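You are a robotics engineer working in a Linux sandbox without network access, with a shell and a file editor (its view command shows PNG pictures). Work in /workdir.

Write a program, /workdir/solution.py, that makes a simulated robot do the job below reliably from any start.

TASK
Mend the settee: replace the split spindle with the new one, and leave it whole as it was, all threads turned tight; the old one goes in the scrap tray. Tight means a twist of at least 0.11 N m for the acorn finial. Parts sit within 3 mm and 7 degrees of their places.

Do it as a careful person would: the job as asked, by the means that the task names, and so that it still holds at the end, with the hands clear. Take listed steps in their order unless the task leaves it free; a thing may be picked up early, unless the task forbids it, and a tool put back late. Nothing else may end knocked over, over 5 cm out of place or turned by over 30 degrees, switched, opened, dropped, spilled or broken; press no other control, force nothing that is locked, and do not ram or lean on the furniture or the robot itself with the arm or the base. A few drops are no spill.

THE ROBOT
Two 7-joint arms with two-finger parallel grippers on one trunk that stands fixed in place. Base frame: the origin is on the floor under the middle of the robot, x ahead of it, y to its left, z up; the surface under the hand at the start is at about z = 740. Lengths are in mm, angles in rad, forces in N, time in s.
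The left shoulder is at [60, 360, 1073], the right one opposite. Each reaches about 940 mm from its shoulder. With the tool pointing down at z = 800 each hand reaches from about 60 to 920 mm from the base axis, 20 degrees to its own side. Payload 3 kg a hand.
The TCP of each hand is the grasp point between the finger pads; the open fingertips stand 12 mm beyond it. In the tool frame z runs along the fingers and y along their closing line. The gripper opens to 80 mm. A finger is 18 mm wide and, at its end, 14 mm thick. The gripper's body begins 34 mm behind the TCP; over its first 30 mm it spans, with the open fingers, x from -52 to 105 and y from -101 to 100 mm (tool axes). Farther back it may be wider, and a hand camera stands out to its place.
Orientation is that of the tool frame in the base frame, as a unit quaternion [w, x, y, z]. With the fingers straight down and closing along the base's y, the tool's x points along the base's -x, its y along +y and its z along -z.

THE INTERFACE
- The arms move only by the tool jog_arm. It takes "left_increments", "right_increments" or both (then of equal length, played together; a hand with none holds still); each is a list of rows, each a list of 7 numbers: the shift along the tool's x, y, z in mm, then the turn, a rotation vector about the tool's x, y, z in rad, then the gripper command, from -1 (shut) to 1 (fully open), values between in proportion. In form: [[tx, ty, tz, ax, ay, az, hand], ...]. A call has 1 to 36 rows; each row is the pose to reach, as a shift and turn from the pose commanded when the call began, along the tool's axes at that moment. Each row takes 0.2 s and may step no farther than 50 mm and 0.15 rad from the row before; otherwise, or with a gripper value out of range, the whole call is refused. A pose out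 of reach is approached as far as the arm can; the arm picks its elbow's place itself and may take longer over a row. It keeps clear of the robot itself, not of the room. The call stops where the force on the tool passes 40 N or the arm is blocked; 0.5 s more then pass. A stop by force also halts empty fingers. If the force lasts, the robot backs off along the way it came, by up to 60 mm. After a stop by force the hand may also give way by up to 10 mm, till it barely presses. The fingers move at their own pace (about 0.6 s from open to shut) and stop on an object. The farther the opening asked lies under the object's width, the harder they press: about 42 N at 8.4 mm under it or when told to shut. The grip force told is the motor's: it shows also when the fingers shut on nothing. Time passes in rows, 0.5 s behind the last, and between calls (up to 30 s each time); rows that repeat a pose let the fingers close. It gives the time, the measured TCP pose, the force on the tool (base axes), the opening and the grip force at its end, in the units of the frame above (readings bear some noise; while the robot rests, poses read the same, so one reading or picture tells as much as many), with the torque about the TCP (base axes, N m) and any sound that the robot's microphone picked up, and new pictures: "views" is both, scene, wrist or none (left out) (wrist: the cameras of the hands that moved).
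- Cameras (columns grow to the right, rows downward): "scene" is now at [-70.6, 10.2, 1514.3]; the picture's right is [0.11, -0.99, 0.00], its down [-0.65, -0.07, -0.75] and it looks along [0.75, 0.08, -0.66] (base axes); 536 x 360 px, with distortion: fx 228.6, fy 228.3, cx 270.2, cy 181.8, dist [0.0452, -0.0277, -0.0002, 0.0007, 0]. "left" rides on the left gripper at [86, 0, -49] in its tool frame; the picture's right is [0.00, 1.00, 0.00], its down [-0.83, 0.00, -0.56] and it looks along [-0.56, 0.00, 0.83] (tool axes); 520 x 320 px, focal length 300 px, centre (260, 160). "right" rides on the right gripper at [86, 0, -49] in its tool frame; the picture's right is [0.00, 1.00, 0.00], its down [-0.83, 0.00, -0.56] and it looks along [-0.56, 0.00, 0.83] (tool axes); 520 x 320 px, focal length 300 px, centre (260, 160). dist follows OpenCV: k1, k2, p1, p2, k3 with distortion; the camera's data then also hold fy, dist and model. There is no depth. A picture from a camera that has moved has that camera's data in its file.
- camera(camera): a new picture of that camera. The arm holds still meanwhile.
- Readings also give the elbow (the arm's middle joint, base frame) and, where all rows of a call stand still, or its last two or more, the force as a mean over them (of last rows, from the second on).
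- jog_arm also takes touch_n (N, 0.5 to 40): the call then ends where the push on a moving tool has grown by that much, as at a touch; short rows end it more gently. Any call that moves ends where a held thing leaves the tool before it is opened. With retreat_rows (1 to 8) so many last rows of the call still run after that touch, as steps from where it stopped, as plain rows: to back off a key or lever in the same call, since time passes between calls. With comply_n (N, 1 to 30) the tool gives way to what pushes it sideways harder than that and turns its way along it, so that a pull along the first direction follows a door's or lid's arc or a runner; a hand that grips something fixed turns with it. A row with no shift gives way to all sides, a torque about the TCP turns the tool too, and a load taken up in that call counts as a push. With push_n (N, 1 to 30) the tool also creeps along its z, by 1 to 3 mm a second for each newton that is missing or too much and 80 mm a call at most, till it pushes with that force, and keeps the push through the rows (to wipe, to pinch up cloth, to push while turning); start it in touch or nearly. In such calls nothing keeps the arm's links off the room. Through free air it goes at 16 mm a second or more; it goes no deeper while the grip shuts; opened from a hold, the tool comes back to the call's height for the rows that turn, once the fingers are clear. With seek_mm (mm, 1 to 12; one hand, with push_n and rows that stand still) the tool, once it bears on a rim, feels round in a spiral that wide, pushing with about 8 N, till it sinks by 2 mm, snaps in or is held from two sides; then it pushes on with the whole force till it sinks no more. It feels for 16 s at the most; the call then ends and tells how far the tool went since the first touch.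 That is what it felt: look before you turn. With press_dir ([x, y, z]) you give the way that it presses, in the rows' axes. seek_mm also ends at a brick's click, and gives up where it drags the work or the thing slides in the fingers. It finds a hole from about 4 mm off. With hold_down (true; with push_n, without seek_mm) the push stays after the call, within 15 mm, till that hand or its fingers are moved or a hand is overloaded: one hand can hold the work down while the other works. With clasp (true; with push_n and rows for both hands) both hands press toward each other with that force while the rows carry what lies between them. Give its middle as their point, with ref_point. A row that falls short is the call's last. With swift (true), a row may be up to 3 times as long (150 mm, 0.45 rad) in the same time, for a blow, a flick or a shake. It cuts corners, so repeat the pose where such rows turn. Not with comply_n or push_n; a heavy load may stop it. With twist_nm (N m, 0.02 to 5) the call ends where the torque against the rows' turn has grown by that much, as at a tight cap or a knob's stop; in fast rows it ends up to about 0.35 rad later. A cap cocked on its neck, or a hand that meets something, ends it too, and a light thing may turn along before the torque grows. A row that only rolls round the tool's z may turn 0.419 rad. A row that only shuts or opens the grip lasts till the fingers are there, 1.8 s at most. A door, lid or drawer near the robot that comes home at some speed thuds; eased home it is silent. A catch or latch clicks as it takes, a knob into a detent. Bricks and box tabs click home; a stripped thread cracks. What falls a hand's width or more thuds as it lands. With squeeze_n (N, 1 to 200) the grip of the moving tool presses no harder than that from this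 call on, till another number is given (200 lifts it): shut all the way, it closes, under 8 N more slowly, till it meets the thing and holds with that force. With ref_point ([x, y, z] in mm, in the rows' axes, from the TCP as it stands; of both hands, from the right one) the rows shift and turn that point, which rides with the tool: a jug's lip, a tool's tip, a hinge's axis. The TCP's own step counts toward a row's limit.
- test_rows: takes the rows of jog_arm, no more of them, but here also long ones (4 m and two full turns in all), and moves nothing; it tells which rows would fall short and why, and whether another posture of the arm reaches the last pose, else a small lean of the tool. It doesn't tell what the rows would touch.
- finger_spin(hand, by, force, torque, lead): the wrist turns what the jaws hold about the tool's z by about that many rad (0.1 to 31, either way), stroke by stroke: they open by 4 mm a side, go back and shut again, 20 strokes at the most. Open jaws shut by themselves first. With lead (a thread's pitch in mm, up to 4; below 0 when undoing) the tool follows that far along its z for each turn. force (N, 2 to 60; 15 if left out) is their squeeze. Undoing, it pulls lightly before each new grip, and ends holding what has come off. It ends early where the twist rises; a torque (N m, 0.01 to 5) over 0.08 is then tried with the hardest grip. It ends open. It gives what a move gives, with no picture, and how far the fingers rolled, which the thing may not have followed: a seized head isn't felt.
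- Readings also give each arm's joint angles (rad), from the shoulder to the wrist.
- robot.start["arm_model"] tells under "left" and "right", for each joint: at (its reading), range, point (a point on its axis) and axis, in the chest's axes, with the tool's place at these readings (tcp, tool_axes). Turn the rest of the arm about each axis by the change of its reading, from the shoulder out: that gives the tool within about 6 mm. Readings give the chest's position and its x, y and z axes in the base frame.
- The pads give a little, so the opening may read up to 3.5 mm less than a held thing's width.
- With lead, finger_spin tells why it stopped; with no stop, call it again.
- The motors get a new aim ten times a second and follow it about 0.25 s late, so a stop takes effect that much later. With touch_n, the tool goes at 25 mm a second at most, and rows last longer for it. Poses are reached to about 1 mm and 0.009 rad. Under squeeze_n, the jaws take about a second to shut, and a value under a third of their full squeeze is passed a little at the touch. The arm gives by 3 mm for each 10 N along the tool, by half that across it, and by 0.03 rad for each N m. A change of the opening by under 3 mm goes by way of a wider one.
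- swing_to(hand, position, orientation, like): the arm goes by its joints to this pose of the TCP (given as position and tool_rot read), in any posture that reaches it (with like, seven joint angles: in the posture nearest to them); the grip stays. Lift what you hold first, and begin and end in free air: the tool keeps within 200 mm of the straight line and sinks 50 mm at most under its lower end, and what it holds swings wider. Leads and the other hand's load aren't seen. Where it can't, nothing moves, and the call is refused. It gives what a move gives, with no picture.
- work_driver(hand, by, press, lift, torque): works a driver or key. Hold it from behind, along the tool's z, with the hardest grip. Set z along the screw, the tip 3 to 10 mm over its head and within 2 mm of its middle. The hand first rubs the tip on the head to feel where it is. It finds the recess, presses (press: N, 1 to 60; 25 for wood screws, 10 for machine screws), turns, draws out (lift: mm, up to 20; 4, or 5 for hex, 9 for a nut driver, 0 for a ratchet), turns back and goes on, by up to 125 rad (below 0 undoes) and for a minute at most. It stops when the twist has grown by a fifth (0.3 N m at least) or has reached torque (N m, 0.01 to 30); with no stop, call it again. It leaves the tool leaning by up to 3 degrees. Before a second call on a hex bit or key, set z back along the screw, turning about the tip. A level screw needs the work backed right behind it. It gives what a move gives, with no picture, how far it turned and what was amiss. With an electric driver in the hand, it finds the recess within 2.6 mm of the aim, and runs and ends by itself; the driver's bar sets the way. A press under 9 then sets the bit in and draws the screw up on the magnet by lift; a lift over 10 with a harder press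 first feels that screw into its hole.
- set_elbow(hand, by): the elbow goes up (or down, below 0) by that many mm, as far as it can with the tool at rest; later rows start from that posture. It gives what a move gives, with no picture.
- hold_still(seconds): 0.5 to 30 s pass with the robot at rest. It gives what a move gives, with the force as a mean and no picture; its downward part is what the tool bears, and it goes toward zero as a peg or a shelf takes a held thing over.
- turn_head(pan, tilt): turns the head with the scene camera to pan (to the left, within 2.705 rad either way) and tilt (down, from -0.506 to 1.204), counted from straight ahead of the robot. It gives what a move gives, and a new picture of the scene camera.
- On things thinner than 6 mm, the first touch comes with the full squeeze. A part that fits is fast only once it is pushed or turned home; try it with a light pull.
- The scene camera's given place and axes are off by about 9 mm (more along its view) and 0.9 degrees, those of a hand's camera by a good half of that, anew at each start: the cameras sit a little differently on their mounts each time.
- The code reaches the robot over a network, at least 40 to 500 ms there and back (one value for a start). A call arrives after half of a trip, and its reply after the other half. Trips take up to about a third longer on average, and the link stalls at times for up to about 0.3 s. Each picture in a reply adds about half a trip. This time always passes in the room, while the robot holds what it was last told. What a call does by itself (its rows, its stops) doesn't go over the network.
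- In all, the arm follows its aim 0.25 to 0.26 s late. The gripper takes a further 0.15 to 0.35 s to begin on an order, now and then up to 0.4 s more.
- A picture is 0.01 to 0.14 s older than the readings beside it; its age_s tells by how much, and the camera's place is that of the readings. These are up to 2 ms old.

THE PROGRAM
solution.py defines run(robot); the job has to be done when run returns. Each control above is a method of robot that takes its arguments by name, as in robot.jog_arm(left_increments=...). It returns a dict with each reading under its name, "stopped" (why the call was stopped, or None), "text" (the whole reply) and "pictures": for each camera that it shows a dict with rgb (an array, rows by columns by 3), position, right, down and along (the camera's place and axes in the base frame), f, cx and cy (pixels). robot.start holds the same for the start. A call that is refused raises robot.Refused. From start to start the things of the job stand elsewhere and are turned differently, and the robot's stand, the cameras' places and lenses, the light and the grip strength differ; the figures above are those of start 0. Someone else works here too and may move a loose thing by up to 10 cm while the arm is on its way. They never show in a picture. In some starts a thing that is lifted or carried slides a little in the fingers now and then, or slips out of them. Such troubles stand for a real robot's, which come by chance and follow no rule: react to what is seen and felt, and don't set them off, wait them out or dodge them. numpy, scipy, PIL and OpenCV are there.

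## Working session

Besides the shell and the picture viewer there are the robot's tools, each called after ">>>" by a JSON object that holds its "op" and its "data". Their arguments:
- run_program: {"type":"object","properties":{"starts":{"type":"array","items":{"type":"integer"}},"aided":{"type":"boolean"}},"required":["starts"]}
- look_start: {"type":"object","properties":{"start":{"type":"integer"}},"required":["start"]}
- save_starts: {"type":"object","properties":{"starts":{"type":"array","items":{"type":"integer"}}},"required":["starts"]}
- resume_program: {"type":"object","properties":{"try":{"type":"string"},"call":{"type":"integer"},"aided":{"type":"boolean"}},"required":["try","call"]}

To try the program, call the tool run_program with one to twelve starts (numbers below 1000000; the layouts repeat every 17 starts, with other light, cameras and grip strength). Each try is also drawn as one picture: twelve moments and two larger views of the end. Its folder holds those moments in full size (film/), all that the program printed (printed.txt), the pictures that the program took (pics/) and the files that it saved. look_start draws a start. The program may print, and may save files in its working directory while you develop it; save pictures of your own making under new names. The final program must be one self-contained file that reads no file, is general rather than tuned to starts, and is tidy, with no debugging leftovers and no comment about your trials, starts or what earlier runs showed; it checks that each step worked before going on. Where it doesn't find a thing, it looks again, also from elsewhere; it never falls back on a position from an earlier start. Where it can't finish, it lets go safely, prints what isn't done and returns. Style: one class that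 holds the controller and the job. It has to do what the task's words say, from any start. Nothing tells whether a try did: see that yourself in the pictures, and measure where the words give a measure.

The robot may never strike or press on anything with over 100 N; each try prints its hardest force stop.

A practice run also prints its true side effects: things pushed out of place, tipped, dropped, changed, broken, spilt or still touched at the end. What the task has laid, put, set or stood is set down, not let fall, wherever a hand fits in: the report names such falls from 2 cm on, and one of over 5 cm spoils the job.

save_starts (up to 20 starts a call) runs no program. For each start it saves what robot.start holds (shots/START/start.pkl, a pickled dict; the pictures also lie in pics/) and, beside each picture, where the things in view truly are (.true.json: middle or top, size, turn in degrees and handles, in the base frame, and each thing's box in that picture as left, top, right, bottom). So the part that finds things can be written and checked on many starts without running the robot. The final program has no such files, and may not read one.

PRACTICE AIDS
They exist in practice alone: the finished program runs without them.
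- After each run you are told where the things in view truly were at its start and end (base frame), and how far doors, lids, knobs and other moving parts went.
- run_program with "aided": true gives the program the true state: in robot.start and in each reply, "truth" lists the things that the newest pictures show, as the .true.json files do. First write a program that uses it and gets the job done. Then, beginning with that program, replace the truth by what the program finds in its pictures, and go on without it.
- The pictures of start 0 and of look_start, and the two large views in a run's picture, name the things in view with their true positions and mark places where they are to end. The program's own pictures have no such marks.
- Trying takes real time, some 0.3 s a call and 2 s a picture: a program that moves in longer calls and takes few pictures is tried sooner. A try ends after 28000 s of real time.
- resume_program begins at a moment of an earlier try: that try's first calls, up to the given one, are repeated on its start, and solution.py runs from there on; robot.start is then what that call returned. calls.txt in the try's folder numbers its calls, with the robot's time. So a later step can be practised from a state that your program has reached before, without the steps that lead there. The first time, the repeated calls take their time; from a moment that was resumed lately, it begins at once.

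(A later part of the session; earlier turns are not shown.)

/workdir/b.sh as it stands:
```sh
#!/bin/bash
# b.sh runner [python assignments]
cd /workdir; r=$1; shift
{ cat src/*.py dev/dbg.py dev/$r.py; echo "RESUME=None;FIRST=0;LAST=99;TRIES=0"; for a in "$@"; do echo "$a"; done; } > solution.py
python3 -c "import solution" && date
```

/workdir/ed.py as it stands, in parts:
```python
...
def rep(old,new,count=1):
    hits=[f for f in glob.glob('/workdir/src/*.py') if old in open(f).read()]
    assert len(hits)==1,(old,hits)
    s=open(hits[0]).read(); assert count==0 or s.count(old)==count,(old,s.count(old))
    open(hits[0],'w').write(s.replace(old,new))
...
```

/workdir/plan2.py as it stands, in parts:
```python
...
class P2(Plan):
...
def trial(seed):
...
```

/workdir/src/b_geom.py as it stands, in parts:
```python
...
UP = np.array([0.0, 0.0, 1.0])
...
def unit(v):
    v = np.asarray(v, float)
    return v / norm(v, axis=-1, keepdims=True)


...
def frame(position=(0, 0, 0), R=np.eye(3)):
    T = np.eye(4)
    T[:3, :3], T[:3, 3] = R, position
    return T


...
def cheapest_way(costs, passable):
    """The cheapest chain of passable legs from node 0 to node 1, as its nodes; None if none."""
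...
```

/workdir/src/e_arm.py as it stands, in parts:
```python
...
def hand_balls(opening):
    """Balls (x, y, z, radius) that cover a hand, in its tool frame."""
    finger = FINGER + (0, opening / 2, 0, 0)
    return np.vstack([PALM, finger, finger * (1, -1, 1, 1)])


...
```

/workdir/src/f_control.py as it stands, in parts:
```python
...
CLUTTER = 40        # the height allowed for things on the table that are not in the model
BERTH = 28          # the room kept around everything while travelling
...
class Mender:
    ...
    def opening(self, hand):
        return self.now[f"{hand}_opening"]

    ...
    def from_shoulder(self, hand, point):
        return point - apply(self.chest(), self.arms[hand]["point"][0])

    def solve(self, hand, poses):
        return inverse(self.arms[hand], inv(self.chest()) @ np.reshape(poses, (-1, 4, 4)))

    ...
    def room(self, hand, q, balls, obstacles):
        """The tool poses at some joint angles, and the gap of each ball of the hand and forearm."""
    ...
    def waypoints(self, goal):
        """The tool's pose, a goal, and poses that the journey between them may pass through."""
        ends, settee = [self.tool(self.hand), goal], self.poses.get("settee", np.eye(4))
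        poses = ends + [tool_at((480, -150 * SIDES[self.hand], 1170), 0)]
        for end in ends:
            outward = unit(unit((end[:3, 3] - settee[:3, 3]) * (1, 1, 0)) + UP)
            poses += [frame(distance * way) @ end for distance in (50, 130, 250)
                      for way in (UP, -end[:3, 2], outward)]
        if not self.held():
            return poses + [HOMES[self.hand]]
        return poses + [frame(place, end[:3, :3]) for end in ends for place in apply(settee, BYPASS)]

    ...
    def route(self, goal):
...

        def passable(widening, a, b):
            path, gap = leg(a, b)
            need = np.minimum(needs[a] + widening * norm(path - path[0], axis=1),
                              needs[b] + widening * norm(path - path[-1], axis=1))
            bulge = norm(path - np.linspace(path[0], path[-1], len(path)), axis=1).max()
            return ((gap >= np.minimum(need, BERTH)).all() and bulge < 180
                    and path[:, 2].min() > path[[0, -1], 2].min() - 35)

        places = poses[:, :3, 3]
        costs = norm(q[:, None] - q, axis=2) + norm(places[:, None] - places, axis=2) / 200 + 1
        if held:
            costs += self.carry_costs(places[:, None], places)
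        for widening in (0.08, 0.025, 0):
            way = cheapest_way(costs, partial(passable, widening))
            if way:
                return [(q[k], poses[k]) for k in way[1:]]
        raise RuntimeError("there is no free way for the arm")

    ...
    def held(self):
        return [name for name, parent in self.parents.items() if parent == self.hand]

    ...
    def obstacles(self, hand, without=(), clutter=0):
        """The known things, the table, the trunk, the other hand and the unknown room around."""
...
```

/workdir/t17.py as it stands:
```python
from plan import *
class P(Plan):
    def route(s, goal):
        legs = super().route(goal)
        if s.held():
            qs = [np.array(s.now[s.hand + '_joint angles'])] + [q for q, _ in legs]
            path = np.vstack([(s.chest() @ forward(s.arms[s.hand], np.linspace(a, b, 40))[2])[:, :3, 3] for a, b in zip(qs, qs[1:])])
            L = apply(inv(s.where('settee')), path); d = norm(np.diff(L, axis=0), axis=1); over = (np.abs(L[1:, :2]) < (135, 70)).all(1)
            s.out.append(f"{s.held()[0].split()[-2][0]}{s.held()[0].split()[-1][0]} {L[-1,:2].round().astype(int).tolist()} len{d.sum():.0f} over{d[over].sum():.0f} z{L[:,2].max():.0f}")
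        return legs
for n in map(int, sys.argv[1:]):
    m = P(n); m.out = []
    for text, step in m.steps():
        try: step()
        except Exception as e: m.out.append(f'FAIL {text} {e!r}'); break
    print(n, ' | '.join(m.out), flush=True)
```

```bash
cd /workdir; cat > t20.py <<'E'
import plan2
from plan2 import *
from t1 import why
orig=P2.route
def route(s,goal):
    try: return orig(s,goal)
    except RuntimeError:
        poses=np.array(s.waypoints(goal)); q,e=s.solve(s.hand,poses); obs=s.obstacles(s.hand,s.held(),CLUTTER); b=hand_balls(s.opening(s.hand))
        g=np.array([s.room(s.hand,q,b,[o])[1] for o in obs])
        print(s.hand)
        for k in list(range(0,6))+list(range(12,21)) if 'examine' not in str(traceback.extract_stack()) else range(12):
            i=np.unravel_index(g[:,k].argmin(),g[:,k].shape); print(k,poses[k][:3,3].round(),'ease',e[k].round(2),'gap',g[:,k].min().round(),obs[i[0]].name,len(obs)-i[0],i[1],q[k].round(1))
        raise
P2.route=route
for a in sys.argv[1:]: trial(int(a))
E
python3 t20.py 157 140 | cut -c1-150 | sed 's/  */ /g'
```

```text
right
0 [ 400. -500. 1160.] ease 0.46 gap 159.0 room 1 82 [-0.4 -0.6 -0. 2.4 0. 1.3 -1.2]
1 [344. 28. 797.] ease 0.5 gap 5.0 room 6 76 [ 1.2 0.4 -0.1 2.4 -1.5 0.8 -0.5]
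2 [ 480. -150. 1170.] ease 0.75 gap 170.0 right finial 23 76 [ 0.5 -0.3 0. 2.1 -0. 1.3 0.5]
3 [ 400. -500. 1210.] ease 0.59 gap 195.0 room 7 86 [-0.4 -0.6 -0. 2.3 -0. 1.5 -1.2]
4 [ 400. -500. 1210.] ease 0.59 gap 195.0 room 7 86 [-0.4 -0.6 -0. 2.3 -0. 1.5 -1.2]
5 [ 395. -535. 1195.] ease 0.57 gap 189.0 room 1 82 [-0.5 -0.6 -0. 2.3 -0. 1.4 -1.3]
12 [344. 28. 847.] ease 0.44 gap 40.0 room 7 75 [ 1.2 0.3 -0. 2.4 -1.4 0.8 -0.6]
13 [308. 36. 830.] ease 0.44 gap 3.0 room 7 75 [ 1.3 0.3 -0. 2.4 -1.4 0.8 -0.5]
14 [310. 34. 832.] ease 0.43 gap 5.0 room 7 75 [ 1.3 0.3 -0. 2.4 -1.4 0.8 -0.5]
15 [344. 28. 927.] ease 0.39 gap 26.0 room 7 92 [ 1.1 0.1 -0. 2.5 -1.3 0.9 -0.8]
16 [249. 48. 883.] ease 0.39 gap -55.0 room 7 75 [ 1.4 0.2 -0. 2.5 -1.2 1. -0.6]
17 [254. 43. 889.] ease 0.38 gap -52.0 room 7 92 [ 1.4 0.1 -0. 2.5 -1.2 1. -0.6]
18 [ 344. 28. 1047.] ease 0.41 gap 17.0 room 7 92 [ 1.1 -0.2 0. 2.5 -1.1 1. -1.1]
19 [160. 66. 962.] ease 0.43 gap -55.0 room 7 75 [ 1.6 -0. 0. 2.5 -0.9 1.2 -0.7]
20 [170. 57. 974.] ease 0.4 gap -55.0 room 7 75 [ 1.6 -0.1 0. 2.5 -0.9 1.2 -0.8]
157 new spindle local [-13. -88. 0.] base [389. 19.] tray 255 ['90'] FAIL there is no free way for the arm['fetch', 'move_aside', 'pick_up', 'reach
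left
0 [ 417. -223. 795.] ease -1.0 gap 22.0 room 6 81 [ 1.2 1.3 -0.1 0.6 -0.2 1.8 -0.5]
1 [ 400. 500. 1160.] ease 0.46 gap 154.0 room 2 77 [-0.4 -0.6 -0. 2.4 0. 1.3 -1.2]
2 [ 480. 150. 1170.] ease 0.75 gap 171.0 left finial 26 81 [ 0.5 -0.3 -0. 2.1 0. 1.3 0.5]
3 [ 417. -223. 845.] ease -1.0 gap 39.0 room 7 86 [ 1.2 1.3 -0.1 0.6 -0.2 1.9 -0.5]
4 [ 417. -255. 834.] ease -1.0 gap 14.0 room 7 86 [ 1.3 1.4 -0.3 0.5 -0. 1.9 -0.5]
5 [ 408. -257. 831.] ease -1.0 gap 13.0 room 7 86 [ 1.3 1.4 -0.3 0.5 -0. 1.9 -0.5]
6 [ 417. -223. 925.] ease -1.0 gap 35.0 room 7 86 [ 1.2 1.2 -0.1 0.6 -0.2 2. -0.5]
7 [ 417. -306. 895.] ease -1.0 gap -41.0 room 7 86 [ 1.4 1.4 -0.2 0.5 0. 2.2 -0.4]
8 [ 394. -312. 887.] ease -1.0 gap -41.0 room 7 86 [ 1.4 1.4 -0.2 0.5 0. 2.2 -0.4]
9 [ 417. -223. 1045.] ease -1.0 gap 8.0 hand 9 75 [ 1.3 1. -0.4 0.5 -0.1 2.1 -0.6]
10 [ 417. -384. 987.] ease -1.0 gap 2.0 room 7 86 [ 1.2 1.4 0.1 0.5 0. 2.4 -0.2]
11 [ 372. -394. 972.] ease -1.0 gap -5.0 room 7 86 [ 1.2 1.4 0.1 0.5 0. 2.4 -0.1]
140 split spindle local [-206. 71. 0.] base [548. 212.] tray 258 ['90', 'takel', '90', 'takel'] FAIL there is no free way for the arm['fetch', 'm
```

```bash
cd /workdir; python3 - <<'E'
from ed import *
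rep('''            outward = unit(unit((end[:3, 3] - settee[:3, 3]) * (1, 1, 0)) + UP)
            poses += [frame(distance * way) @ end for distance in (50, 130, 250)
                      for way in (UP, -end[:3, 2], outward)]
''','''            level = np.array([end[:3, 3] - settee[:3, 3], -self.from_shoulder(self.hand, end[:3, 3])])
            poses += [frame(distance * way) @ end for distance in (50, 130, 250)
                      for way in (UP, -end[:3, 2], *unit(unit(level * (1, 1, 0)) + UP))]
''')
rep("        def passable(widening, a, b):","        def passable(widening, berth, a, b):")
rep("np.minimum(need, BERTH)).all() and bulge < 180","np.minimum(need, berth)).all() and bulge < 180")
rep('''        for widening in (0.08, 0.025, 0):
            way = cheapest_way(costs, partial(passable, widening))''','''        for widening, berth in ((0.08, BERTH), (0.025, BERTH), (0, BERTH), (0, BERTH / 2)):
            way = cheapest_way(costs, partial(passable, widening, berth))''')
E
echo 139 140 157 148 | xargs -P 2 -n 1 python3 plan2.py | cut -c1-200;  time (seq 0 16 | xargs -P 2 -n 1 python3 t17.py | sort -n | cut -c1-130); ./b.sh r_steps
```

```text
139 new spindle local [-67. -89.   0.] base [330. 100.] tray 319 ['90'] FAIL there is no free way for the arm['fetch', 'move_aside', 'pick_up', 'reach_for', 'go', 'route'] 2s
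140 split spindle local [-206.   71.    0.] base [548. 212.] tray 258 ['90', 'takel', '90', 'takel', '90', 'taker'] ok 13s
157 new spindle local [-13. -88.   0.] base [389.  19.] tray 255 ['90', 'takeMr', '90', 'taker', '90', 'taker', 'lean-1.12'] ok 15s
148 new spindle local [ 11. 197.   0.] base [855. -88.] tray 215 ['90'] FAIL no hand can get at the new spindle['fetch', 'move_aside'] 2s
0 rf [402, -17] len391 over31 z285 | ss [225, -51] len290 over44 z265 | ns [105, -40] len630 over43 z285 | rf [105, 40] len389 ove
1 rf [399, -95] len404 over31 z285 | ss [168, -177] len158 over36 z173 | ns [105, -40] len423 over70 z212 | rf [105, 40] len384 ov
2 rf [120, 261] len372 over40 z285 | ss [242, 129] len463 over48 z265 | ns [105, -40] len114 over42 z173 | rf [105, 40] len298 ove
3 rf [281, 170] len379 over32 z285 | ss [116, 271] len490 over93 z285 | ns [105, -40] len601 over42 z285 | rf [105, 40] len316 ove
4 rf [280, 150] len340 over38 z285 | ss [107, 214] len624 over47 z265 | ns [105, -40] len642 over43 z285 | rf [105, 40] len322 ove
5 rf [354, 109] len380 over32 z285 | ss [225, 13] len305 over45 z257 | ns [105, -40] len660 over45 z210 | rf [105, 40] len348 over
6 rf [-146, -143] len609 over31 z288 | ss [209, 100] len378 over49 z265 | ns [105, -40] len113 over44 z173 | rf [105, 40] len416 o
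7 rf [-32, -197] len518 over33 z287 | ss [192, 114] len389 over49 z265 | ns [105, -40] len498 over50 z205 | rf [105, 40] len505 ov
8 rf [267, 129] len347 over31 z285 | ss [214, -55] len285 over45 z265 | ns [105, -40] len482 over50 z205 | rf [105, 40] len333 ove
9 rf [290, 123] len354 over32 z285 | ss [248, -3] len361 over37 z205 | ns [105, -40] len787 over39 z209 | rf [105, 40] len340 over
10 rf [237, 94] len324 over39 z285 | ss [82, -179] len149 over33 z173 | ns [105, -40] len405 over50 z212 | rf [105, 40] len287 ove
11 rf [227, 218] len344 over39 z285 | ss [215, 59] len462 over50 z265 | ns [105, -40] len416 over54 z205 | rf [105, 40] len294 ove
12 rf [229, 217] len344 over39 z285 | ss [244, 21] len372 over39 z205 | ns [105, -40] len405 over51 z205 | rf [105, 40] len312 ove
13 rf [-172, -126] len630 over32 z290 | ss [256, 23] len362 over46 z265 | ns [105, -40] len558 over44 z205 | rf [105, 40] len439 o
14 rf [-167, -145] len504 over128 z277 | ss [-4, 261] len547 over62 z288 | ns [105, -40] len678 over46 z206 | rf [105, 40] len445 
15 rf [260, 105] len333 over32 z285 | ss [167, -180] len183 over37 z173 | ns [105, -40] len323 over52 z173 | rf [105, 40] len311 o
16 rf [322, -12] len338 over31 z285 | ss [167, -149] len135 over39 z173 | ns [105, -40] len435 over45 z285 | rf [105, 40] len318 o
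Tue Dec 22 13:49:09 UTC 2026
real	2m5.200s
user	3m56.651s
sys	0m1.718s
```

>>> {"op": "run_program", "data": {"starts": [51,52,53,54,55,56,57,58,59,60,61,62], "aided": false}}

```text
start 51: the program ran to its end; ended at 1020 s after 449 calls; force stops 0; side effects: none; picture: runs/030_start51/film.png
truly, at the start (base frame, mm): settee seat middle [683.0, 82.0, 851.0], turned -59.0 degrees; long back rod middle [685.0, 156.0, 878.0], turned -59.0 degrees; long back rod middle [706.0, 120.0, 878.0], turned -59.0 degrees; long back rod middle [728.0, 84.0, 878.0], turned -59.0 degrees; long back rod middle [749.0, 48.0, 878.0], turned -59.0 degrees; spindle middle [595.0, 151.0, 847.0], turned -59.0 degrees; spindle middle [642.0, 327.0, 774.0], turned 174.0 degrees; arm rest middle [629.0, 172.0, 876.0], turned -59.0 degrees; post bobbin middle [663.0, 192.0, 907.0], turned -59.0 degrees; arm rest middle [737.0, -8.0, 876.0], turned -59.0 degrees; post bobbin middle [771.0, 12.0, 907.0], turned -59.0 degrees; crest rail middle [717.0, 102.0, 943.0], turned -59.0 degrees; acorn finial middle [663.0, 192.0, 972.0], turned -59.0 degrees; acorn finial middle [771.0, 12.0, 972.0], turned -59.0 degrees; split spindle middle [702.0, -29.0, 847.0], turned -59.0 degrees; doll scrap tray top [690.0, -150.0, 744.0], turned -90.0 degrees
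truly, at the end (base frame, mm): settee seat middle [687.0, 84.0, 851.0], turned -59.0 degrees; long back rod middle [689.0, 159.0, 878.0], turned -59.0 degrees; long back rod middle [710.0, 123.0, 878.0], turned -60.0 degrees; long back rod middle [731.0, 87.0, 878.0], turned -59.0 degrees; long back rod middle [753.0, 51.0, 878.0], turned -59.0 degrees; spindle middle [599.0, 154.0, 847.0], turned -59.0 degrees; spindle middle [706.0, -26.0, 847.0], turned -10.0 degrees; arm rest middle [633.0, 174.0, 876.0], turned -59.0 degrees; post bobbin middle [667.0, 195.0, 907.0], turned -60.0 degrees; arm rest middle [740.0, -6.0, 876.0], turned -59.0 degrees; post bobbin middle [775.0, 14.0, 907.0], turned -41.0 degrees; crest rail middle [721.0, 104.0, 943.0], turned -59.0 degrees; acorn finial middle [668.0, 195.0, 972.0], turned -59.0 degrees; acorn finial middle [775.0, 14.0, 972.0], turned -100.0 degrees; split spindle middle [686.0, -157.0, 753.0], turned -134.0 degrees; doll scrap tray top [690.0, -150.0, 744.0], turned -90.0 degrees
Trying to screw the near finial on: stopped (right hand): the held thing left the tool; the commanded pose is now the measured one
The settee is mended.
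calls 449 pics 89 time 1019.8

start 52: the program ran to its end; ended at 642 s after 367 calls; force stops 0; side effects: none; picture: runs/030_start52/film.png
truly, at the start (base frame, mm): settee seat middle [646.0, 84.0, 851.0], turned -58.0 degrees; long back rod middle [646.0, 158.0, 878.0], turned -58.0 degrees; long back rod middle [668.0, 123.0, 878.0], turned -58.0 degrees; long back rod middle [691.0, 87.0, 878.0], turned -58.0 degrees; long back rod middle [713.0, 52.0, 878.0], turned -58.0 degrees; spindle middle [556.0, 151.0, 847.0], turned -58.0 degrees; spindle middle [453.0, 132.0, 774.0], turned -48.0 degrees; arm rest middle [590.0, 172.0, 876.0], turned -58.0 degrees; post bobbin middle [623.0, 194.0, 907.0], turned -58.0 degrees; arm rest middle [702.0, -5.0, 876.0], turned -58.0 degrees; post bobbin middle [736.0, 16.0, 907.0], turned -58.0 degrees; crest rail middle [680.0, 105.0, 943.0], turned -58.0 degrees; acorn finial middle [624.0, 194.0, 972.0], turned -58.0 degrees; acorn finial middle [736.0, 16.0, 972.0], turned -58.0 degrees; split spindle middle [668.0, -26.0, 847.0], turned -58.0 degrees; doll scrap tray top [590.0, -150.0, 744.0], turned -90.0 degrees
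truly, at the end (base frame, mm): settee seat middle [647.0, 82.0, 851.0], turned -63.0 degrees; long back rod middle [655.0, 156.0, 878.0], turned -63.0 degrees; long back rod middle [673.0, 119.0, 878.0], turned -64.0 degrees; long back rod middle [692.0, 81.0, 878.0], turned -63.0 degrees; long back rod middle [711.0, 43.0, 878.0], turned -87.0 degrees; spindle middle [565.0, 158.0, 847.0], turned -63.0 degrees; spindle middle [659.0, -30.0, 847.0], turned 100.0 degrees; arm rest middle [600.0, 176.0, 876.0], turned -63.0 degrees; post bobbin middle [636.0, 194.0, 907.0], turned -64.0 degrees; arm rest middle [694.0, -12.0, 876.0], turned -63.0 degrees; post bobbin middle [730.0, 6.0, 907.0], turned -56.0 degrees; crest rail middle [683.0, 100.0, 943.0], turned -63.0 degrees; acorn finial middle [636.0, 194.0, 972.0], turned -63.0 degrees; acorn finial middle [730.0, 6.0, 972.0], turned 88.0 degrees; split spindle middle [585.0, -156.0, 753.0], turned 113.0 degrees; doll scrap tray top [590.0, -150.0, 744.0], turned -90.0 degrees
The settee is mended.
calls 367 pics 66 time 642.2

start 53: the program ran to its end; ended at 329 s after 162 calls; force stops 2, the hardest at 40 N; side effects: none; picture: runs/030_start53/film.png
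truly, at the start (base frame, mm): settee seat middle [661.0, 116.0, 851.0], turned -132.0 degrees; long back rod middle [733.0, 136.0, 878.0], turned -132.0 degrees; long back rod middle [705.0, 105.0, 878.0], turned -132.0 degrees; long back rod middle [677.0, 73.0, 878.0], turned -132.0 degrees; long back rod middle [649.0, 42.0, 878.0], turned -132.0 degrees; spindle middle [701.0, 221.0, 847.0], turned -132.0 degrees; spindle middle [497.0, 59.0, 774.0], turned -150.0 degrees; arm rest middle [731.0, 194.0, 876.0], turned -132.0 degrees; post bobbin middle [761.0, 168.0, 907.0], turned -132.0 degrees; arm rest middle [591.0, 37.0, 876.0], turned -132.0 degrees; post bobbin middle [621.0, 11.0, 907.0], turned -132.0 degrees; crest rail middle [691.0, 89.0, 943.0], turned -132.0 degrees; acorn finial middle [761.0, 168.0, 972.0], turned -132.0 degrees; acorn finial middle [621.0, 11.0, 972.0], turned -132.0 degrees; split spindle middle [561.0, 64.0, 847.0], turned -132.0 degrees; doll scrap tray top [590.0, -150.0, 744.0], turned -90.0 degrees
truly, at the end (base frame, mm): settee seat middle [550.0, -138.0, 851.0], turned 11.0 degrees; long back rod middle [481.0, -111.0, 878.0], turned 7.0 degrees; long back rod middle [522.0, -103.0, 878.0], turned 8.0 degrees; long back rod middle [563.0, -95.0, 878.0], turned 10.0 degrees; long back rod middle [604.0, -86.0, 878.0], turned 15.0 degrees; spindle middle [456.0, -197.0, 847.0], turned 10.0 degrees; spindle middle [498.0, 167.0, 750.0], turned -84.0 degrees; arm rest middle [449.0, -158.0, 876.0], turned 13.0 degrees; post bobbin middle [440.0, -119.0, 907.0], turned 10.0 degrees; arm rest middle [654.0, -117.0, 876.0], turned 13.0 degrees; post bobbin middle [646.0, -78.0, 907.0], turned 8.0 degrees; crest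 rail middle [543.0, -99.0, 943.0], turned 11.0 degrees; acorn finial middle [439.0, -119.0, 974.0], turned -124.0 degrees; acorn finial middle [645.0, -78.0, 979.0], turned -71.0 degrees; split spindle middle [662.0, -156.0, 847.0], turned 8.0 degrees; doll scrap tray top [550.0, -172.0, 744.0], turned -112.0 degrees
Trying to take the near finial off: stopped (right hand): the force on the tool passed its limit at 40 N (the readings are from after the stop); the commanded pose is now the measured one
Trying to take the near finial off: the settee is not to be found
Trying to take the near finial off: the settee is not to be found
Trying to take the near finial off: the settee is not to be found
Trying to take the near finial off: the settee is not to be found
Trying to take the near finial off: the settee is not to be found
Trying to take the hands clear: stopped (right hand): the force on the tool passed its limit at 40 N (the readings are from after the stop); the commanded pose is now the measured one
Trying to take the hands clear: the right finial slipped out of the fingers
Not done: take the near finial off; swing the arm rest aside; put the split spindle in the scrap tray; fit the new spindle; put the arm rest back; press the crest rail down; screw the near finial on; tighten the far finial; put the settee back; check the settee
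calls 162 pics 43 time 329.4

start 54: the program ran to its end; ended at 644 s after 349 calls; force stops 0; side effects: none; picture: runs/030_start54/film.png
truly, at the start (base frame, mm): settee seat middle [412.0, 24.0, 851.0], turned -96.0 degrees; long back rod middle [458.0, 83.0, 878.0], turned -96.0 degrees; long back rod middle [454.0, 41.0, 878.0], turned -96.0 degrees; long back rod middle [450.0, -1.0, 878.0], turned -96.0 degrees; long back rod middle [445.0, -43.0, 878.0], turned -96.0 degrees; spindle middle [383.0, 133.0, 847.0], turned -96.0 degrees; spindle middle [675.0, -21.0, 774.0], turned -170.0 degrees; arm rest middle [423.0, 128.0, 876.0], turned -96.0 degrees; post bobbin middle [462.0, 124.0, 907.0], turned -96.0 degrees; arm rest middle [401.0, -80.0, 876.0], turned -96.0 degrees; post bobbin middle [441.0, -85.0, 907.0], turned -96.0 degrees; crest rail middle [452.0, 20.0, 943.0], turned -96.0 degrees; acorn finial middle [462.0, 124.0, 972.0], turned -96.0 degrees; acorn finial middle [441.0, -85.0, 972.0], turned -96.0 degrees; split spindle middle [361.0, -76.0, 847.0], turned -96.0 degrees; doll scrap tray top [667.0, -115.0, 744.0], turned 16.0 degrees
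truly, at the end (base frame, mm): settee seat middle [414.0, 26.0, 851.0], turned -98.0 degrees; long back rod middle [462.0, 82.0, 878.0], turned -98.0 degrees; long back rod middle [456.0, 41.0, 878.0], turned -98.0 degrees; long back rod middle [450.0, 0.0, 878.0], turned -98.0 degrees; long back rod middle [444.0, -42.0, 878.0], turned -98.0 degrees; spindle middle [389.0, 135.0, 847.0], turned -97.0 degrees; spindle middle [359.0, -73.0, 847.0], turned -52.0 degrees; arm rest middle [428.0, 129.0, 876.0], turned -98.0 degrees; post bobbin middle [468.0, 124.0, 907.0], turned -98.0 degrees; arm rest middle [398.0, -78.0, 876.0], turned -98.0 degrees; post bobbin middle [438.0, -84.0, 907.0], turned -103.0 degrees; crest rail middle [453.0, 20.0, 943.0], turned -98.0 degrees; acorn finial middle [468.0, 124.0, 972.0], turned -98.0 degrees; acorn finial middle [438.0, -84.0, 972.0], turned 78.0 degrees; split spindle middle [673.0, -124.0, 754.0], turned -162.0 degrees; doll scrap tray top [667.0, -114.0, 744.0], turned 16.0 degrees
The settee is mended.
calls 349 pics 61 time 643.8

start 55: the program ran to its end; ended at 1856 s after 905 calls; force stops 0; side effects: none; picture: runs/030_start55/film.png
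truly, at the start (base frame, mm): settee seat middle [477.0, 5.0, 851.0], turned -91.0 degrees; long back rod middle [517.0, 68.0, 878.0], turned -91.0 degrees; long back rod middle [517.0, 26.0, 878.0], turned -91.0 degrees; long back rod middle [516.0, -16.0, 878.0], turned -91.0 degrees; long back rod middle [516.0, -58.0, 878.0], turned -91.0 degrees; spindle middle [437.0, 111.0, 847.0], turned -91.0 degrees; spindle middle [687.0, 78.0, 774.0], turned 32.0 degrees; arm rest middle [477.0, 110.0, 876.0], turned -91.0 degrees; post bobbin middle [517.0, 110.0, 907.0], turned -91.0 degrees; arm rest middle [476.0, -100.0, 876.0], turned -91.0 degrees; post bobbin middle [516.0, -100.0, 907.0], turned -91.0 degrees; crest rail middle [516.0, 5.0, 943.0], turned -91.0 degrees; acorn finial middle [517.0, 110.0, 972.0], turned -91.0 degrees; acorn finial middle [516.0, -100.0, 972.0], turned -91.0 degrees; split spindle middle [436.0, -99.0, 847.0], turned -91.0 degrees; doll scrap tray top [693.0, -96.0, 744.0], turned -31.0 degrees
truly, at the end (base frame, mm): settee seat middle [472.0, 11.0, 851.0], turned -93.0 degrees; long back rod middle [515.0, 72.0, 878.0], turned -93.0 degrees; long back rod middle [513.0, 30.0, 878.0], turned -93.0 degrees; long back rod middle [511.0, -12.0, 878.0], turned -93.0 degrees; long back rod middle [509.0, -54.0, 878.0], turned -93.0 degrees; spindle middle [437.0, 118.0, 847.0], turned -92.0 degrees; spindle middle [466.0, -94.0, 834.0], turned -78.0 degrees; arm rest middle [476.0, 116.0, 876.0], turned -93.0 degrees; post bobbin middle [516.0, 114.0, 907.0], turned -93.0 degrees; arm rest middle [480.0, -125.0, 876.0], turned -43.0 degrees; post bobbin middle [507.0, -96.0, 907.0], turned -56.0 degrees; crest rail middle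 [512.0, 9.0, 943.0], turned -93.0 degrees; acorn finial middle [517.0, 114.0, 974.0], turned 130.0 degrees; acorn finial middle [539.0, -271.0, 757.0], turned 133.0 degrees; split spindle middle [690.0, -95.0, 754.0], turned 157.0 degrees; doll scrap tray top [693.0, -96.0, 744.0], turned -32.0 degrees
Trying to fit the new spindle: it did not go into its hole
Trying to fit the new spindle: it does not stand in the seat
Trying to fit the new spindle: no hand can get at the new spindle
Trying to fit the new spindle: no hand can get at the new spindle
Trying to fit the new spindle: no hand can get at the new spindle
Trying to fit the new spindle: no hand can get at the new spindle
Not done: fit the new spindle; put the arm rest back; press the crest rail down; screw the near finial on; tighten the far finial; put the settee back; check the settee
calls 905 pics 326 time 1856.1

start 56: the program ran to its end; ended at 653 s after 360 calls; force stops 0; side effects: none; picture: runs/030_start56/film.png
truly, at the start (base frame, mm): settee seat middle [586.0, 14.0, 851.0], turned -80.0 degrees; long back rod middle [614.0, 83.0, 878.0], turned -80.0 degrees; long back rod middle [621.0, 42.0, 878.0], turned -80.0 degrees; long back rod middle [629.0, 1.0, 878.0], turned -80.0 degrees; long back rod middle [636.0, -41.0, 878.0], turned -80.0 degrees; spindle middle [528.0, 110.0, 847.0], turned -80.0 degrees; spindle middle [626.0, 168.0, 774.0], turned 12.0 degrees; arm rest middle [567.0, 117.0, 876.0], turned -80.0 degrees; post bobbin middle [606.0, 125.0, 907.0], turned -80.0 degrees; arm rest middle [605.0, -89.0, 876.0], turned -80.0 degrees; post bobbin middle [644.0, -82.0, 907.0], turned -80.0 degrees; crest rail middle [625.0, 21.0, 943.0], turned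 -80.0 degrees; acorn finial middle [606.0, 125.0, 972.0], turned -80.0 degrees; acorn finial middle [644.0, -82.0, 972.0], turned -80.0 degrees; split spindle middle [565.0, -96.0, 847.0], turned -80.0 degrees; doll scrap tray top [640.0, -200.0, 744.0], turned -90.0 degrees
truly, at the end (base frame, mm): settee seat middle [584.0, 18.0, 851.0], turned -79.0 degrees; long back rod middle [611.0, 87.0, 878.0], turned -79.0 degrees; long back rod middle [619.0, 46.0, 878.0], turned -79.0 degrees; long back rod middle [627.0, 5.0, 878.0], turned -79.0 degrees; long back rod middle [635.0, -36.0, 878.0], turned -79.0 degrees; spindle middle [524.0, 113.0, 847.0], turned -79.0 degrees; spindle middle [565.0, -93.0, 847.0], turned 136.0 degrees; arm rest middle [563.0, 121.0, 876.0], turned -79.0 degrees; post bobbin middle [602.0, 128.0, 907.0], turned -79.0 degrees; arm rest middle [604.0, -85.0, 876.0], turned -79.0 degrees; post bobbin middle [643.0, -78.0, 907.0], turned -56.0 degrees; crest rail middle [623.0, 25.0, 943.0], turned -79.0 degrees; acorn finial middle [603.0, 128.0, 972.0], turned -79.0 degrees; acorn finial middle [643.0, -78.0, 972.0], turned -44.0 degrees; split spindle middle [647.0, -203.0, 754.0], turned -112.0 degrees; doll scrap tray top [640.0, -200.0, 744.0], turned -90.0 degrees
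Trying to fit the new spindle: it found no way there; nothing moved
The settee is mended.
calls 360 pics 63 time 653.1

start 57: the program ran to its end; ended at 669 s after 374 calls; force stops 0; side effects: none; picture: runs/030_start57/film.png
truly, at the start (base frame, mm): settee seat middle [665.0, -85.0, 851.0], turned -115.0 degrees; long back rod middle [728.0, -45.0, 878.0], turned -115.0 degrees; long back rod middle [710.0, -83.0, 878.0], turned -115.0 degrees; long back rod middle [693.0, -121.0, 878.0], turned -115.0 degrees; long back rod middle [675.0, -159.0, 878.0], turned -115.0 degrees; spindle middle [673.0, 27.0, 847.0], turned -115.0 degrees; spindle middle [520.0, -95.0, 774.0], turned -162.0 degrees; arm rest middle [710.0, 10.0, 876.0], turned -115.0 degrees; post bobbin middle [746.0, -7.0, 907.0], turned -115.0 degrees; arm rest middle [621.0, -180.0, 876.0], turned -115.0 degrees; post bobbin middle [657.0, -197.0, 907.0], turned -115.0 degrees; crest rail middle [701.0, -102.0, 943.0], turned -115.0 degrees; acorn finial middle [746.0, -7.0, 972.0], turned -115.0 degrees; acorn finial middle [657.0, -197.0, 972.0], turned -115.0 degrees; split spindle middle [585.0, -163.0, 847.0], turned -115.0 degrees; doll scrap tray top [682.0, -310.0, 744.0], turned 162.0 degrees
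truly, at the end (base frame, mm): settee seat middle [659.0, -86.0, 851.0], turned -110.0 degrees; long back rod middle [718.0, -41.0, 878.0], turned -110.0 degrees; long back rod middle [704.0, -80.0, 878.0], turned -110.0 degrees; long back rod middle [689.0, -119.0, 878.0], turned -110.0 degrees; long back rod middle [675.0, -159.0, 878.0], turned -110.0 degrees; spindle middle [658.0, 27.0, 847.0], turned -110.0 degrees; spindle middle [585.0, -170.0, 847.0], turned 167.0 degrees; arm rest middle [695.0, 13.0, 876.0], turned -110.0 degrees; post bobbin middle [733.0, -1.0, 907.0], turned -111.0 degrees; arm rest middle [622.0, -184.0, 876.0], turned -111.0 degrees; post bobbin middle [660.0, -198.0, 907.0], turned -101.0 degrees; crest rail middle [696.0, -100.0, 943.0], turned -110.0 degrees; acorn finial middle [733.0, -1.0, 972.0], turned -110.0 degrees; acorn finial middle [660.0, -198.0, 972.0], turned 170.0 degrees; split spindle middle [682.0, -319.0, 754.0], turned 177.0 degrees; doll scrap tray top [682.0, -310.0, 744.0], turned 162.0 degrees
Trying to put the arm rest back: it does not sit on the spindle
The settee is mended.
calls 374 pics 72 time 669.0

start 58: the program ran to its end; ended at 701 s after 365 calls; force stops 0; side effects: none; picture: runs/030_start58/film.png
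truly, at the start (base frame, mm): settee seat middle [629.0, 5.0, 851.0], turned -109.0 degrees; long back rod middle [687.0, 51.0, 878.0], turned -109.0 degrees; long back rod middle [673.0, 11.0, 878.0], turned -109.0 degrees; long back rod middle [660.0, -28.0, 878.0], turned -109.0 degrees; long back rod middle [646.0, -68.0, 878.0], turned -109.0 degrees; spindle middle [625.0, 117.0, 847.0], turned -109.0 degrees; spindle middle [654.0, 279.0, 774.0], turned -23.0 degrees; arm rest middle [663.0, 104.0, 876.0], turned -109.0 degrees; post bobbin middle [701.0, 91.0, 907.0], turned -109.0 degrees; arm rest middle [594.0, -95.0, 876.0], turned -109.0 degrees; post bobbin middle [632.0, -108.0, 907.0], turned -109.0 degrees; crest rail middle [666.0, -8.0, 943.0], turned -109.0 degrees; acorn finial middle [701.0, 91.0, 972.0], turned -109.0 degrees; acorn finial middle [632.0, -108.0, 972.0], turned -109.0 degrees; split spindle middle [557.0, -82.0, 847.0], turned -109.0 degrees; doll scrap tray top [674.0, -208.0, 744.0], turned 4.0 degrees
truly, at the end (base frame, mm): settee seat middle [638.0, 5.0, 851.0], turned -111.0 degrees; long back rod middle [697.0, 50.0, 878.0], turned -110.0 degrees; long back rod middle [682.0, 10.0, 878.0], turned -110.0 degrees; long back rod middle [668.0, -29.0, 878.0], turned -111.0 degrees; long back rod middle [653.0, -68.0, 878.0], turned -111.0 degrees; spindle middle [637.0, 117.0, 847.0], turned -110.0 degrees; spindle middle [564.0, -80.0, 847.0], turned 176.0 degrees; arm rest middle [674.0, 103.0, 876.0], turned -111.0 degrees; post bobbin middle [712.0, 89.0, 907.0], turned -111.0 degrees; arm rest middle [601.0, -94.0, 876.0], turned -110.0 degrees; post bobbin middle [638.0, -107.0, 907.0], turned -93.0 degrees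; crest rail middle [675.0, -9.0, 943.0], turned -110.0 degrees; acorn finial middle [712.0, 89.0, 972.0], turned -104.0 degrees; acorn finial middle [638.0, -108.0, 972.0], turned -50.0 degrees; split spindle middle [676.0, -217.0, 754.0], turned -179.0 degrees; doll scrap tray top [674.0, -207.0, 744.0], turned 4.0 degrees
The settee is mended.
calls 365 pics 61 time 700.8

start 59: the program ran to its end; ended at 628 s after 344 calls; force stops 0; side effects: none; picture: runs/030_start59/film.png
truly, at the start (base frame, mm): settee seat middle [658.0, -44.0, 851.0], turned -93.0 degrees; long back rod middle [701.0, 17.0, 878.0], turned -93.0 degrees; long back rod middle [699.0, -25.0, 878.0], turned -93.0 degrees; long back rod middle [697.0, -67.0, 878.0], turned -93.0 degrees; long back rod middle [695.0, -109.0, 878.0], turned -93.0 degrees; spindle middle [624.0, 63.0, 847.0], turned -93.0 degrees; spindle middle [505.0, 232.0, 774.0], turned 131.0 degrees; arm rest middle [664.0, 61.0, 876.0], turned -93.0 degrees; post bobbin middle [704.0, 59.0, 907.0], turned -93.0 degrees; arm rest middle [652.0, -148.0, 876.0], turned -93.0 degrees; post bobbin middle [692.0, -151.0, 907.0], turned -93.0 degrees; crest rail middle [698.0, -46.0, 943.0], turned -93.0 degrees; acorn finial middle [704.0, 59.0, 972.0], turned -93.0 degrees; acorn finial middle [692.0, -151.0, 972.0], turned -93.0 degrees; split spindle middle [613.0, -146.0, 847.0], turned -93.0 degrees; doll scrap tray top [590.0, -250.0, 744.0], turned -90.0 degrees
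truly, at the end (base frame, mm): settee seat middle [660.0, -45.0, 851.0], turned -96.0 degrees; long back rod middle [706.0, 13.0, 878.0], turned -96.0 degrees; long back rod middle [702.0, -29.0, 878.0], turned -96.0 degrees; long back rod middle [698.0, -70.0, 878.0], turned -96.0 degrees; long back rod middle [694.0, -112.0, 878.0], turned -96.0 degrees; spindle middle [631.0, 63.0, 847.0], turned -95.0 degrees; spindle middle [610.0, -146.0, 847.0], turned -44.0 degrees; arm rest middle [671.0, 59.0, 876.0], turned -96.0 degrees; post bobbin middle [710.0, 55.0, 907.0], turned -97.0 degrees; arm rest middle [650.0, -150.0, 876.0], turned -96.0 degrees; post bobbin middle [689.0, -154.0, 907.0], turned -88.0 degrees; crest rail middle [700.0, -50.0, 943.0], turned -96.0 degrees; acorn finial middle [710.0, 55.0, 972.0], turned -95.0 degrees; acorn finial middle [690.0, -154.0, 972.0], turned 169.0 degrees; split spindle middle [594.0, -262.0, 754.0], turned -157.0 degrees; doll scrap tray top [590.0, -250.0, 744.0], turned -90.0 degrees
The settee is mended.
calls 344 pics 61 time 627.8

start 60: the program ran to its end; ended at 651 s after 340 calls; force stops 0; side effects: none; picture: runs/030_start60/film.png
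truly, at the start (base frame, mm): settee seat middle [609.0, -57.0, 851.0], turned -81.0 degrees; long back rod middle [639.0, 11.0, 878.0], turned -81.0 degrees; long back rod middle [645.0, -31.0, 878.0], turned -81.0 degrees; long back rod middle [651.0, -72.0, 878.0], turned -81.0 degrees; long back rod middle [658.0, -114.0, 878.0], turned -81.0 degrees; spindle middle [553.0, 40.0, 847.0], turned -81.0 degrees; spindle middle [749.0, 88.0, 774.0], turned -46.0 degrees; arm rest middle [593.0, 46.0, 876.0], turned -81.0 degrees; post bobbin middle [632.0, 53.0, 907.0], turned -81.0 degrees; arm rest middle [625.0, -161.0, 876.0], turned -81.0 degrees; post bobbin middle [664.0, -155.0, 907.0], turned -81.0 degrees; crest rail middle [648.0, -51.0, 943.0], turned -81.0 degrees; acorn finial middle [632.0, 53.0, 972.0], turned -81.0 degrees; acorn finial middle [664.0, -155.0, 972.0], turned -81.0 degrees; split spindle middle [585.0, -167.0, 847.0], turned -81.0 degrees; doll scrap tray top [640.0, -300.0, 744.0], turned -90.0 degrees
truly, at the end (base frame, mm): settee seat middle [614.0, -58.0, 851.0], turned -83.0 degrees; long back rod middle [646.0, 9.0, 878.0], turned -84.0 degrees; long back rod middle [651.0, -33.0, 878.0], turned -84.0 degrees; long back rod middle [656.0, -74.0, 878.0], turned -84.0 degrees; long back rod middle [662.0, -115.0, 878.0], turned -84.0 degrees; spindle middle [562.0, 41.0, 847.0], turned -81.0 degrees; spindle middle [587.0, -167.0, 847.0], turned 73.0 degrees; arm rest middle [601.0, 46.0, 876.0], turned -83.0 degrees; post bobbin middle [641.0, 51.0, 907.0], turned -84.0 degrees; arm rest middle [627.0, -162.0, 876.0], turned -83.0 degrees; post bobbin middle [666.0, -157.0, 907.0], turned -74.0 degrees; crest rail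 middle [654.0, -53.0, 943.0], turned -83.0 degrees; acorn finial middle [641.0, 51.0, 972.0], turned -83.0 degrees; acorn finial middle [666.0, -157.0, 972.0], turned 108.0 degrees; split spindle middle [649.0, -304.0, 754.0], turned -113.0 degrees; doll scrap tray top [640.0, -300.0, 744.0], turned -90.0 degrees
The settee is mended.
calls 340 pics 61 time 650.8

start 61: the program ran to its end; ended at 758 s after 414 calls; force stops 0; side effects: none; picture: runs/030_start61/film.png
truly, at the start (base frame, mm): settee seat middle [705.0, -91.0, 851.0], turned -111.0 degrees; long back rod middle [764.0, -46.0, 878.0], turned -111.0 degrees; long back rod middle [749.0, -86.0, 878.0], turned -111.0 degrees; long back rod middle [734.0, -125.0, 878.0], turned -111.0 degrees; long back rod middle [719.0, -164.0, 878.0], turned -111.0 degrees; spindle middle [705.0, 21.0, 847.0], turned -111.0 degrees; spindle middle [508.0, 105.0, 774.0], turned -165.0 degrees; arm rest middle [742.0, 7.0, 876.0], turned -111.0 degrees; post bobbin middle [779.0, -7.0, 907.0], turned -111.0 degrees; arm rest middle [667.0, -189.0, 876.0], turned -111.0 degrees; post bobbin middle [704.0, -203.0, 907.0], turned -111.0 degrees; crest rail middle [742.0, -105.0, 943.0], turned -111.0 degrees; acorn finial middle [779.0, -7.0, 972.0], turned -111.0 degrees; acorn finial middle [705.0, -203.0, 972.0], turned -111.0 degrees; split spindle middle [630.0, -175.0, 847.0], turned -111.0 degrees; doll scrap tray top [485.0, -122.0, 744.0], turned -171.0 degrees
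truly, at the end (base frame, mm): settee seat middle [709.0, -92.0, 851.0], turned -111.0 degrees; long back rod middle [769.0, -48.0, 878.0], turned -111.0 degrees; long back rod middle [754.0, -87.0, 878.0], turned -111.0 degrees; long back rod middle [739.0, -127.0, 878.0], turned -111.0 degrees; long back rod middle [724.0, -166.0, 878.0], turned -111.0 degrees; spindle middle [709.0, 20.0, 847.0], turned -110.0 degrees; spindle middle [635.0, -176.0, 847.0], turned -33.0 degrees; arm rest middle [747.0, 6.0, 876.0], turned -111.0 degrees; post bobbin middle [784.0, -8.0, 907.0], turned -112.0 degrees; arm rest middle [672.0, -191.0, 876.0], turned -111.0 degrees; post bobbin middle [709.0, -205.0, 907.0], turned -108.0 degrees; crest rail middle [747.0, -107.0, 943.0], turned -111.0 degrees; acorn finial middle [784.0, -9.0, 972.0], turned -111.0 degrees; acorn finial middle [709.0, -205.0, 972.0], turned 139.0 degrees; split spindle middle [492.0, -116.0, 753.0], turned 1.0 degrees; doll scrap tray top [485.0, -122.0, 744.0], turned -171.0 degrees
Trying to screw the near finial on: stopped (right hand): the held thing left the tool; the commanded pose is now the measured one
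Trying to screw the near finial on: the right finial is not where it was
The settee is mended.
calls 414 pics 85 time 757.9

start 62: the program ran to its end; ended at 814 s after 367 calls; force stops 0; side effects: none; picture: runs/030_start62/film.png
truly, at the start (base frame, mm): settee seat middle [617.0, -30.0, 851.0], turned -111.0 degrees; long back rod middle [677.0, 14.0, 878.0], turned -111.0 degrees; long back rod middle [662.0, -25.0, 878.0], turned -111.0 degrees; long back rod middle [646.0, -64.0, 878.0], turned -111.0 degrees; long back rod middle [631.0, -103.0, 878.0], turned -111.0 degrees; spindle middle [618.0, 83.0, 847.0], turned -111.0 degrees; spindle middle [612.0, 146.0, 774.0], turned -168.0 degrees; arm rest middle [655.0, 68.0, 876.0], turned -111.0 degrees; post bobbin middle [692.0, 53.0, 907.0], turned -111.0 degrees; arm rest middle [578.0, -128.0, 876.0], turned -111.0 degrees; post bobbin middle [615.0, -142.0, 907.0], turned -111.0 degrees; crest rail middle [654.0, -44.0, 943.0], turned -111.0 degrees; acorn finial middle [692.0, 53.0, 972.0], turned -111.0 degrees; acorn finial middle [616.0, -142.0, 972.0], turned -111.0 degrees; split spindle middle [541.0, -113.0, 847.0], turned -111.0 degrees; doll scrap tray top [590.0, -250.0, 744.0], turned -90.0 degrees
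truly, at the end (base frame, mm): settee seat middle [613.0, -30.0, 851.0], turned -113.0 degrees; long back rod middle [675.0, 12.0, 878.0], turned -113.0 degrees; long back rod middle [658.0, -27.0, 878.0], turned -114.0 degrees; long back rod middle [641.0, -65.0, 878.0], turned -113.0 degrees; long back rod middle [625.0, -104.0, 878.0], turned -113.0 degrees; spindle middle [618.0, 82.0, 847.0], turned -113.0 degrees; spindle middle [535.0, -111.0, 847.0], turned -52.0 degrees; arm rest middle [654.0, 66.0, 876.0], turned -113.0 degrees; post bobbin middle [691.0, 50.0, 907.0], turned -114.0 degrees; arm rest middle [572.0, -127.0, 876.0], turned -113.0 degrees; post bobbin middle [608.0, -143.0, 907.0], turned -112.0 degrees; crest rail middle [650.0, -46.0, 943.0], turned -113.0 degrees; acorn finial middle [691.0, 50.0, 972.0], turned -113.0 degrees; acorn finial middle [608.0, -143.0, 972.0], turned 19.0 degrees; split spindle middle [600.0, -251.0, 754.0], turned -112.0 degrees; doll scrap tray top [590.0, -250.0, 744.0], turned -90.0 degrees
The settee is mended.
calls 367 pics 61 time 813.5
```

```bash
cd /workdir; f=runs/030_start53/log.txt; n=$(grep -n "TROUBLE:" $f | head -1 | cut -d: -f1); sed -n "$((n-26)),$((n))p" $f | grep -v "route\|refit" | sed 's/force on the tool changed.*/TOUCH/; s/, / /g; s/jog_arm //; s/\[\]//; s/ r[0-9.]* / /' | cut -c1-125; for s in 52 56 59; do f=runs/030_start$s/log.txt; echo "-- $s"; n=$(grep -n "===== take the near" $f | head -1 | cut -d: -f1); head -$n $f | grep "jog_arm.*op 2[67]" | tail -n 11 | head -8 | sed 's/force on the tool changed.*/TOUCH/; s/, / /g; s/jog_arm //; s/\[\]//; s/ r[0-9.]* / /' | cut -c1-125; done
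```

```text
#64 t123 ===== ease the far finial state saved
#77 t140 right [621.7 12.6 970.8] F [0.1 -0.1 0.5] T [-0.03 -0.04 -0.02] op 48.0 w0.60  
#85 t150 left [762.2 165.3 974.3] F [0.9 -0.4 1.1] T [0.01 0.0 0.0] op 48.2 w1.21  
#87 t154 right [622.2 12.7 970.3] F [-0.1 -0.2 -0.3] T [-0.01 0.04 -0.02] op 27.1 w2.46  
#88 t157 right [621.5 12.5 971.4] F [0.7 1.6 0.7] T [-0.01 0.02 0.04] op 27.1 w-2.38  
#89 t162 right [622.2 12.6 970.8] F [-0.7 -1.7 0.7] T [0.0 0.02 -0.02] op 26.7 w2.29  
#90 t165 right [622.2 12.9 971.8] F [-1.0 -0.9 -0.7] T [0.04 0.05 -0.02] op 26.7 w-2.54  
#91 t170 right [622.9 12.3 972.2] F [-0.4 -0.8 0.1] T [0.0 -0.02 0.03] op 26.6 w2.27  
#92 t173 right [621.8 12.6 973.2] F [0.1 -1.1 0.0] T [0.02 0.05 0.01] op 26.6 w-2.56  
#93 t178 right [621.5 12.2 974.0] F [-0.5 -0.3 0.2] T [0.0 -0.01 0.0] op 26.6 w2.29  
#94 t181 right [622.3 12.3 975.0] F [0.1 -0.7 1.5] T [0.04 0.01 -0.01] op 26.6 w-2.56  
#95 t186 right [622.4 12.5 974.6] F [-0.1 1.1 -0.2] T [-0.01 0.0 -0.05] op 26.6 w2.29  
#96 t189 right [622.0 12.3 975.7] F [0.1 -0.1 1.9] T [-0.01 0.03 0.03] op 26.6 w-2.55  
#97 t194 right [622.5 11.9 974.1] F [-0.7 -1.6 0.5] T [0.02 0.01 0.02] op 26.6 w2.28  
#98 t197 right [622.3 12.7 975.3] F [-2.4 -3.3 2.2] T [-0.12 0.07 0.03] op 26.6 w-2.56  
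#99 t202 right [622.9 12.4 975.7] F [1.2 0.3 0.0] T [0.01 0.06 -0.01] op 26.6 w2.29  
#100 t205 right [621.9 12.1 976.8] F [-0.6 0.3 -2.6] T [0.03 0.03 0.02] op 26.6 w-2.55  
#101 t206 right [622.1 12.1 982.6] F [0.9 0.1 -3.8] T [-0.14 0.08 0.0] op 26.6 w-2.55  
#103 t211 left [780.7 199.2 1056.2] F [0.0 0.9 0.3] T [0.02 0.02 0.02] op 47.9 w1.16  
#105 t216 right [623.6 10.1 1013.3] F [-0.4 -0.2 -4.0] T [-0.08 0.08 -0.02] op 26.6 w-2.56  
#108 t225 swing_to right [516.7 65.0 971.8] F [0.4 0.7 -1.7] T [0.04 0.02 -0.02] op 26.7 w-1.02 stopped (right force on the t
#108 t225 swing posture off [ 1.   0.7 -0.   1.8 -0.   0.7  1. ] [ 0.8  0.3 -0.   1.9  0.   0.9 -1.8]
#108 t225 TROUBLE: RuntimeError('stopped (right hand): the force on the tool passed its limit at 40 N (the readings are from 
-- 52
#117 t226 right [728.4 6.3 979.6] F [-1.2 0.9 -3.5] T [-0.02 -0.1 0.0] op 26.7 w-2.56  
#118 t231 right [727.9 6.7 979.6] F [0.6 0.4 -0.2] T [0.02 -0.03 -0.01] op 26.7 w2.30  
#119 t234 right [728.1 7.0 980.4] F [-1.1 1.7 0.8] T [0.01 0.04 0.0] op 26.7 w-2.54  
#120 t235 right [728.1 6.8 980.4] F [-0.6 -0.7 -0.1] T [0.0 -0.04 0.01] op 26.7 w-2.54 row 2 (right TOUCH
#121 t236 right [728.1 6.8 980.4] F [0.8 0.3 0.4] T [-0.02 0.02 0.01] op 26.7 w-2.54  
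#122 t241 right [728.9 6.4 980.9] F [-0.9 -0.5 -1.0] T [0.03 -0.02 -0.02] op 26.7 w2.31  
#123 t244 right [728.6 7.9 981.8] F [0.1 0.1 -0.2] T [0.01 -0.01 -0.01] op 26.7 w-2.54  
#124 t245 right [728.8 8.0 987.5] F [0.0 -0.3 0.1] T [-0.01 0.03 0.05] op 26.7 w-2.54  
-- 56
#101 t209 right [643.3 -81.4 977.9] F [0.6 0.3 -0.1] T [0.16 0.03 0.03] op 26.5 w-2.54  
#102 t214 right [643.2 -82.6 979.0] F [0.6 0.8 -0.3] T [0.0 0.05 -0.02] op 26.6 w2.34  
#103 t217 right [643.2 -83.0 979.9] F [0.3 -3.2 0.9] T [0.23 0.03 0.01] op 26.6 w-2.56  
#104 t218 right [643.0 -83.4 979.9] F [-0.3 -1.3 0.3] T [0.03 0.03 0.04] op 26.6 w-2.56 row 3 (right TOUCH
#105 t219 right [643.0 -81.4 980.0] F [0.6 -3.1 0.9] T [-0.07 -0.05 0.0] op 26.6 w-2.55  
#106 t224 right [643.8 -80.7 979.6] F [-1.3 0.1 0.0] T [0.0 -0.01 0.0] op 26.6 w2.34  
#107 t227 right [643.1 -81.0 979.9] F [0.7 -0.5 0.6] T [0.05 -0.03 0.01] op 26.6 w-2.55  
#108 t229 right [643.4 -80.9 986.8] F [0.1 -1.3 -0.2] T [0.02 0.04 -0.02] op 26.6 w-2.55  
-- 59
#96 t198 right [694.7 -150.0 977.9] F [-0.5 -0.9 0.0] T [0.04 0.04 0.03] op 26.9 w-2.55  
#97 t203 right [693.9 -150.3 978.4] F [-1.2 -1.4 -0.1] T [-0.03 0.01 -0.03] op 26.9 w2.30  
#98 t206 right [694.2 -150.2 979.6] F [-0.5 0.4 0.0] T [-0.01 0.0 0.01] op 26.9 w-2.55  
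#99 t207 right [694.0 -150.3 979.7] F [-0.9 -0.7 0.2] T [-0.01 -0.01 0.03] op 26.9 w-2.55 row 2 (right TOUCH
#100 t208 right [694.0 -150.3 979.6] F [-0.3 -0.4 -0.6] T [-0.05 0.0 -0.02] op 26.9 w-2.54  
#101 t213 right [693.8 -150.0 979.4] F [-1.0 -0.6 -0.2] T [0.04 -0.02 -0.01] op 26.9 w2.30  
#102 t216 right [694.1 -150.3 979.8] F [-1.3 0.2 -0.1] T [0.01 0.04 -0.03] op 26.9 w-2.55  
#103 t217 right [694.8 -149.8 985.8] F [0.5 -0.2 -0.1] T [0.0 0.0 0.05] op 26.9 w-2.55  
```

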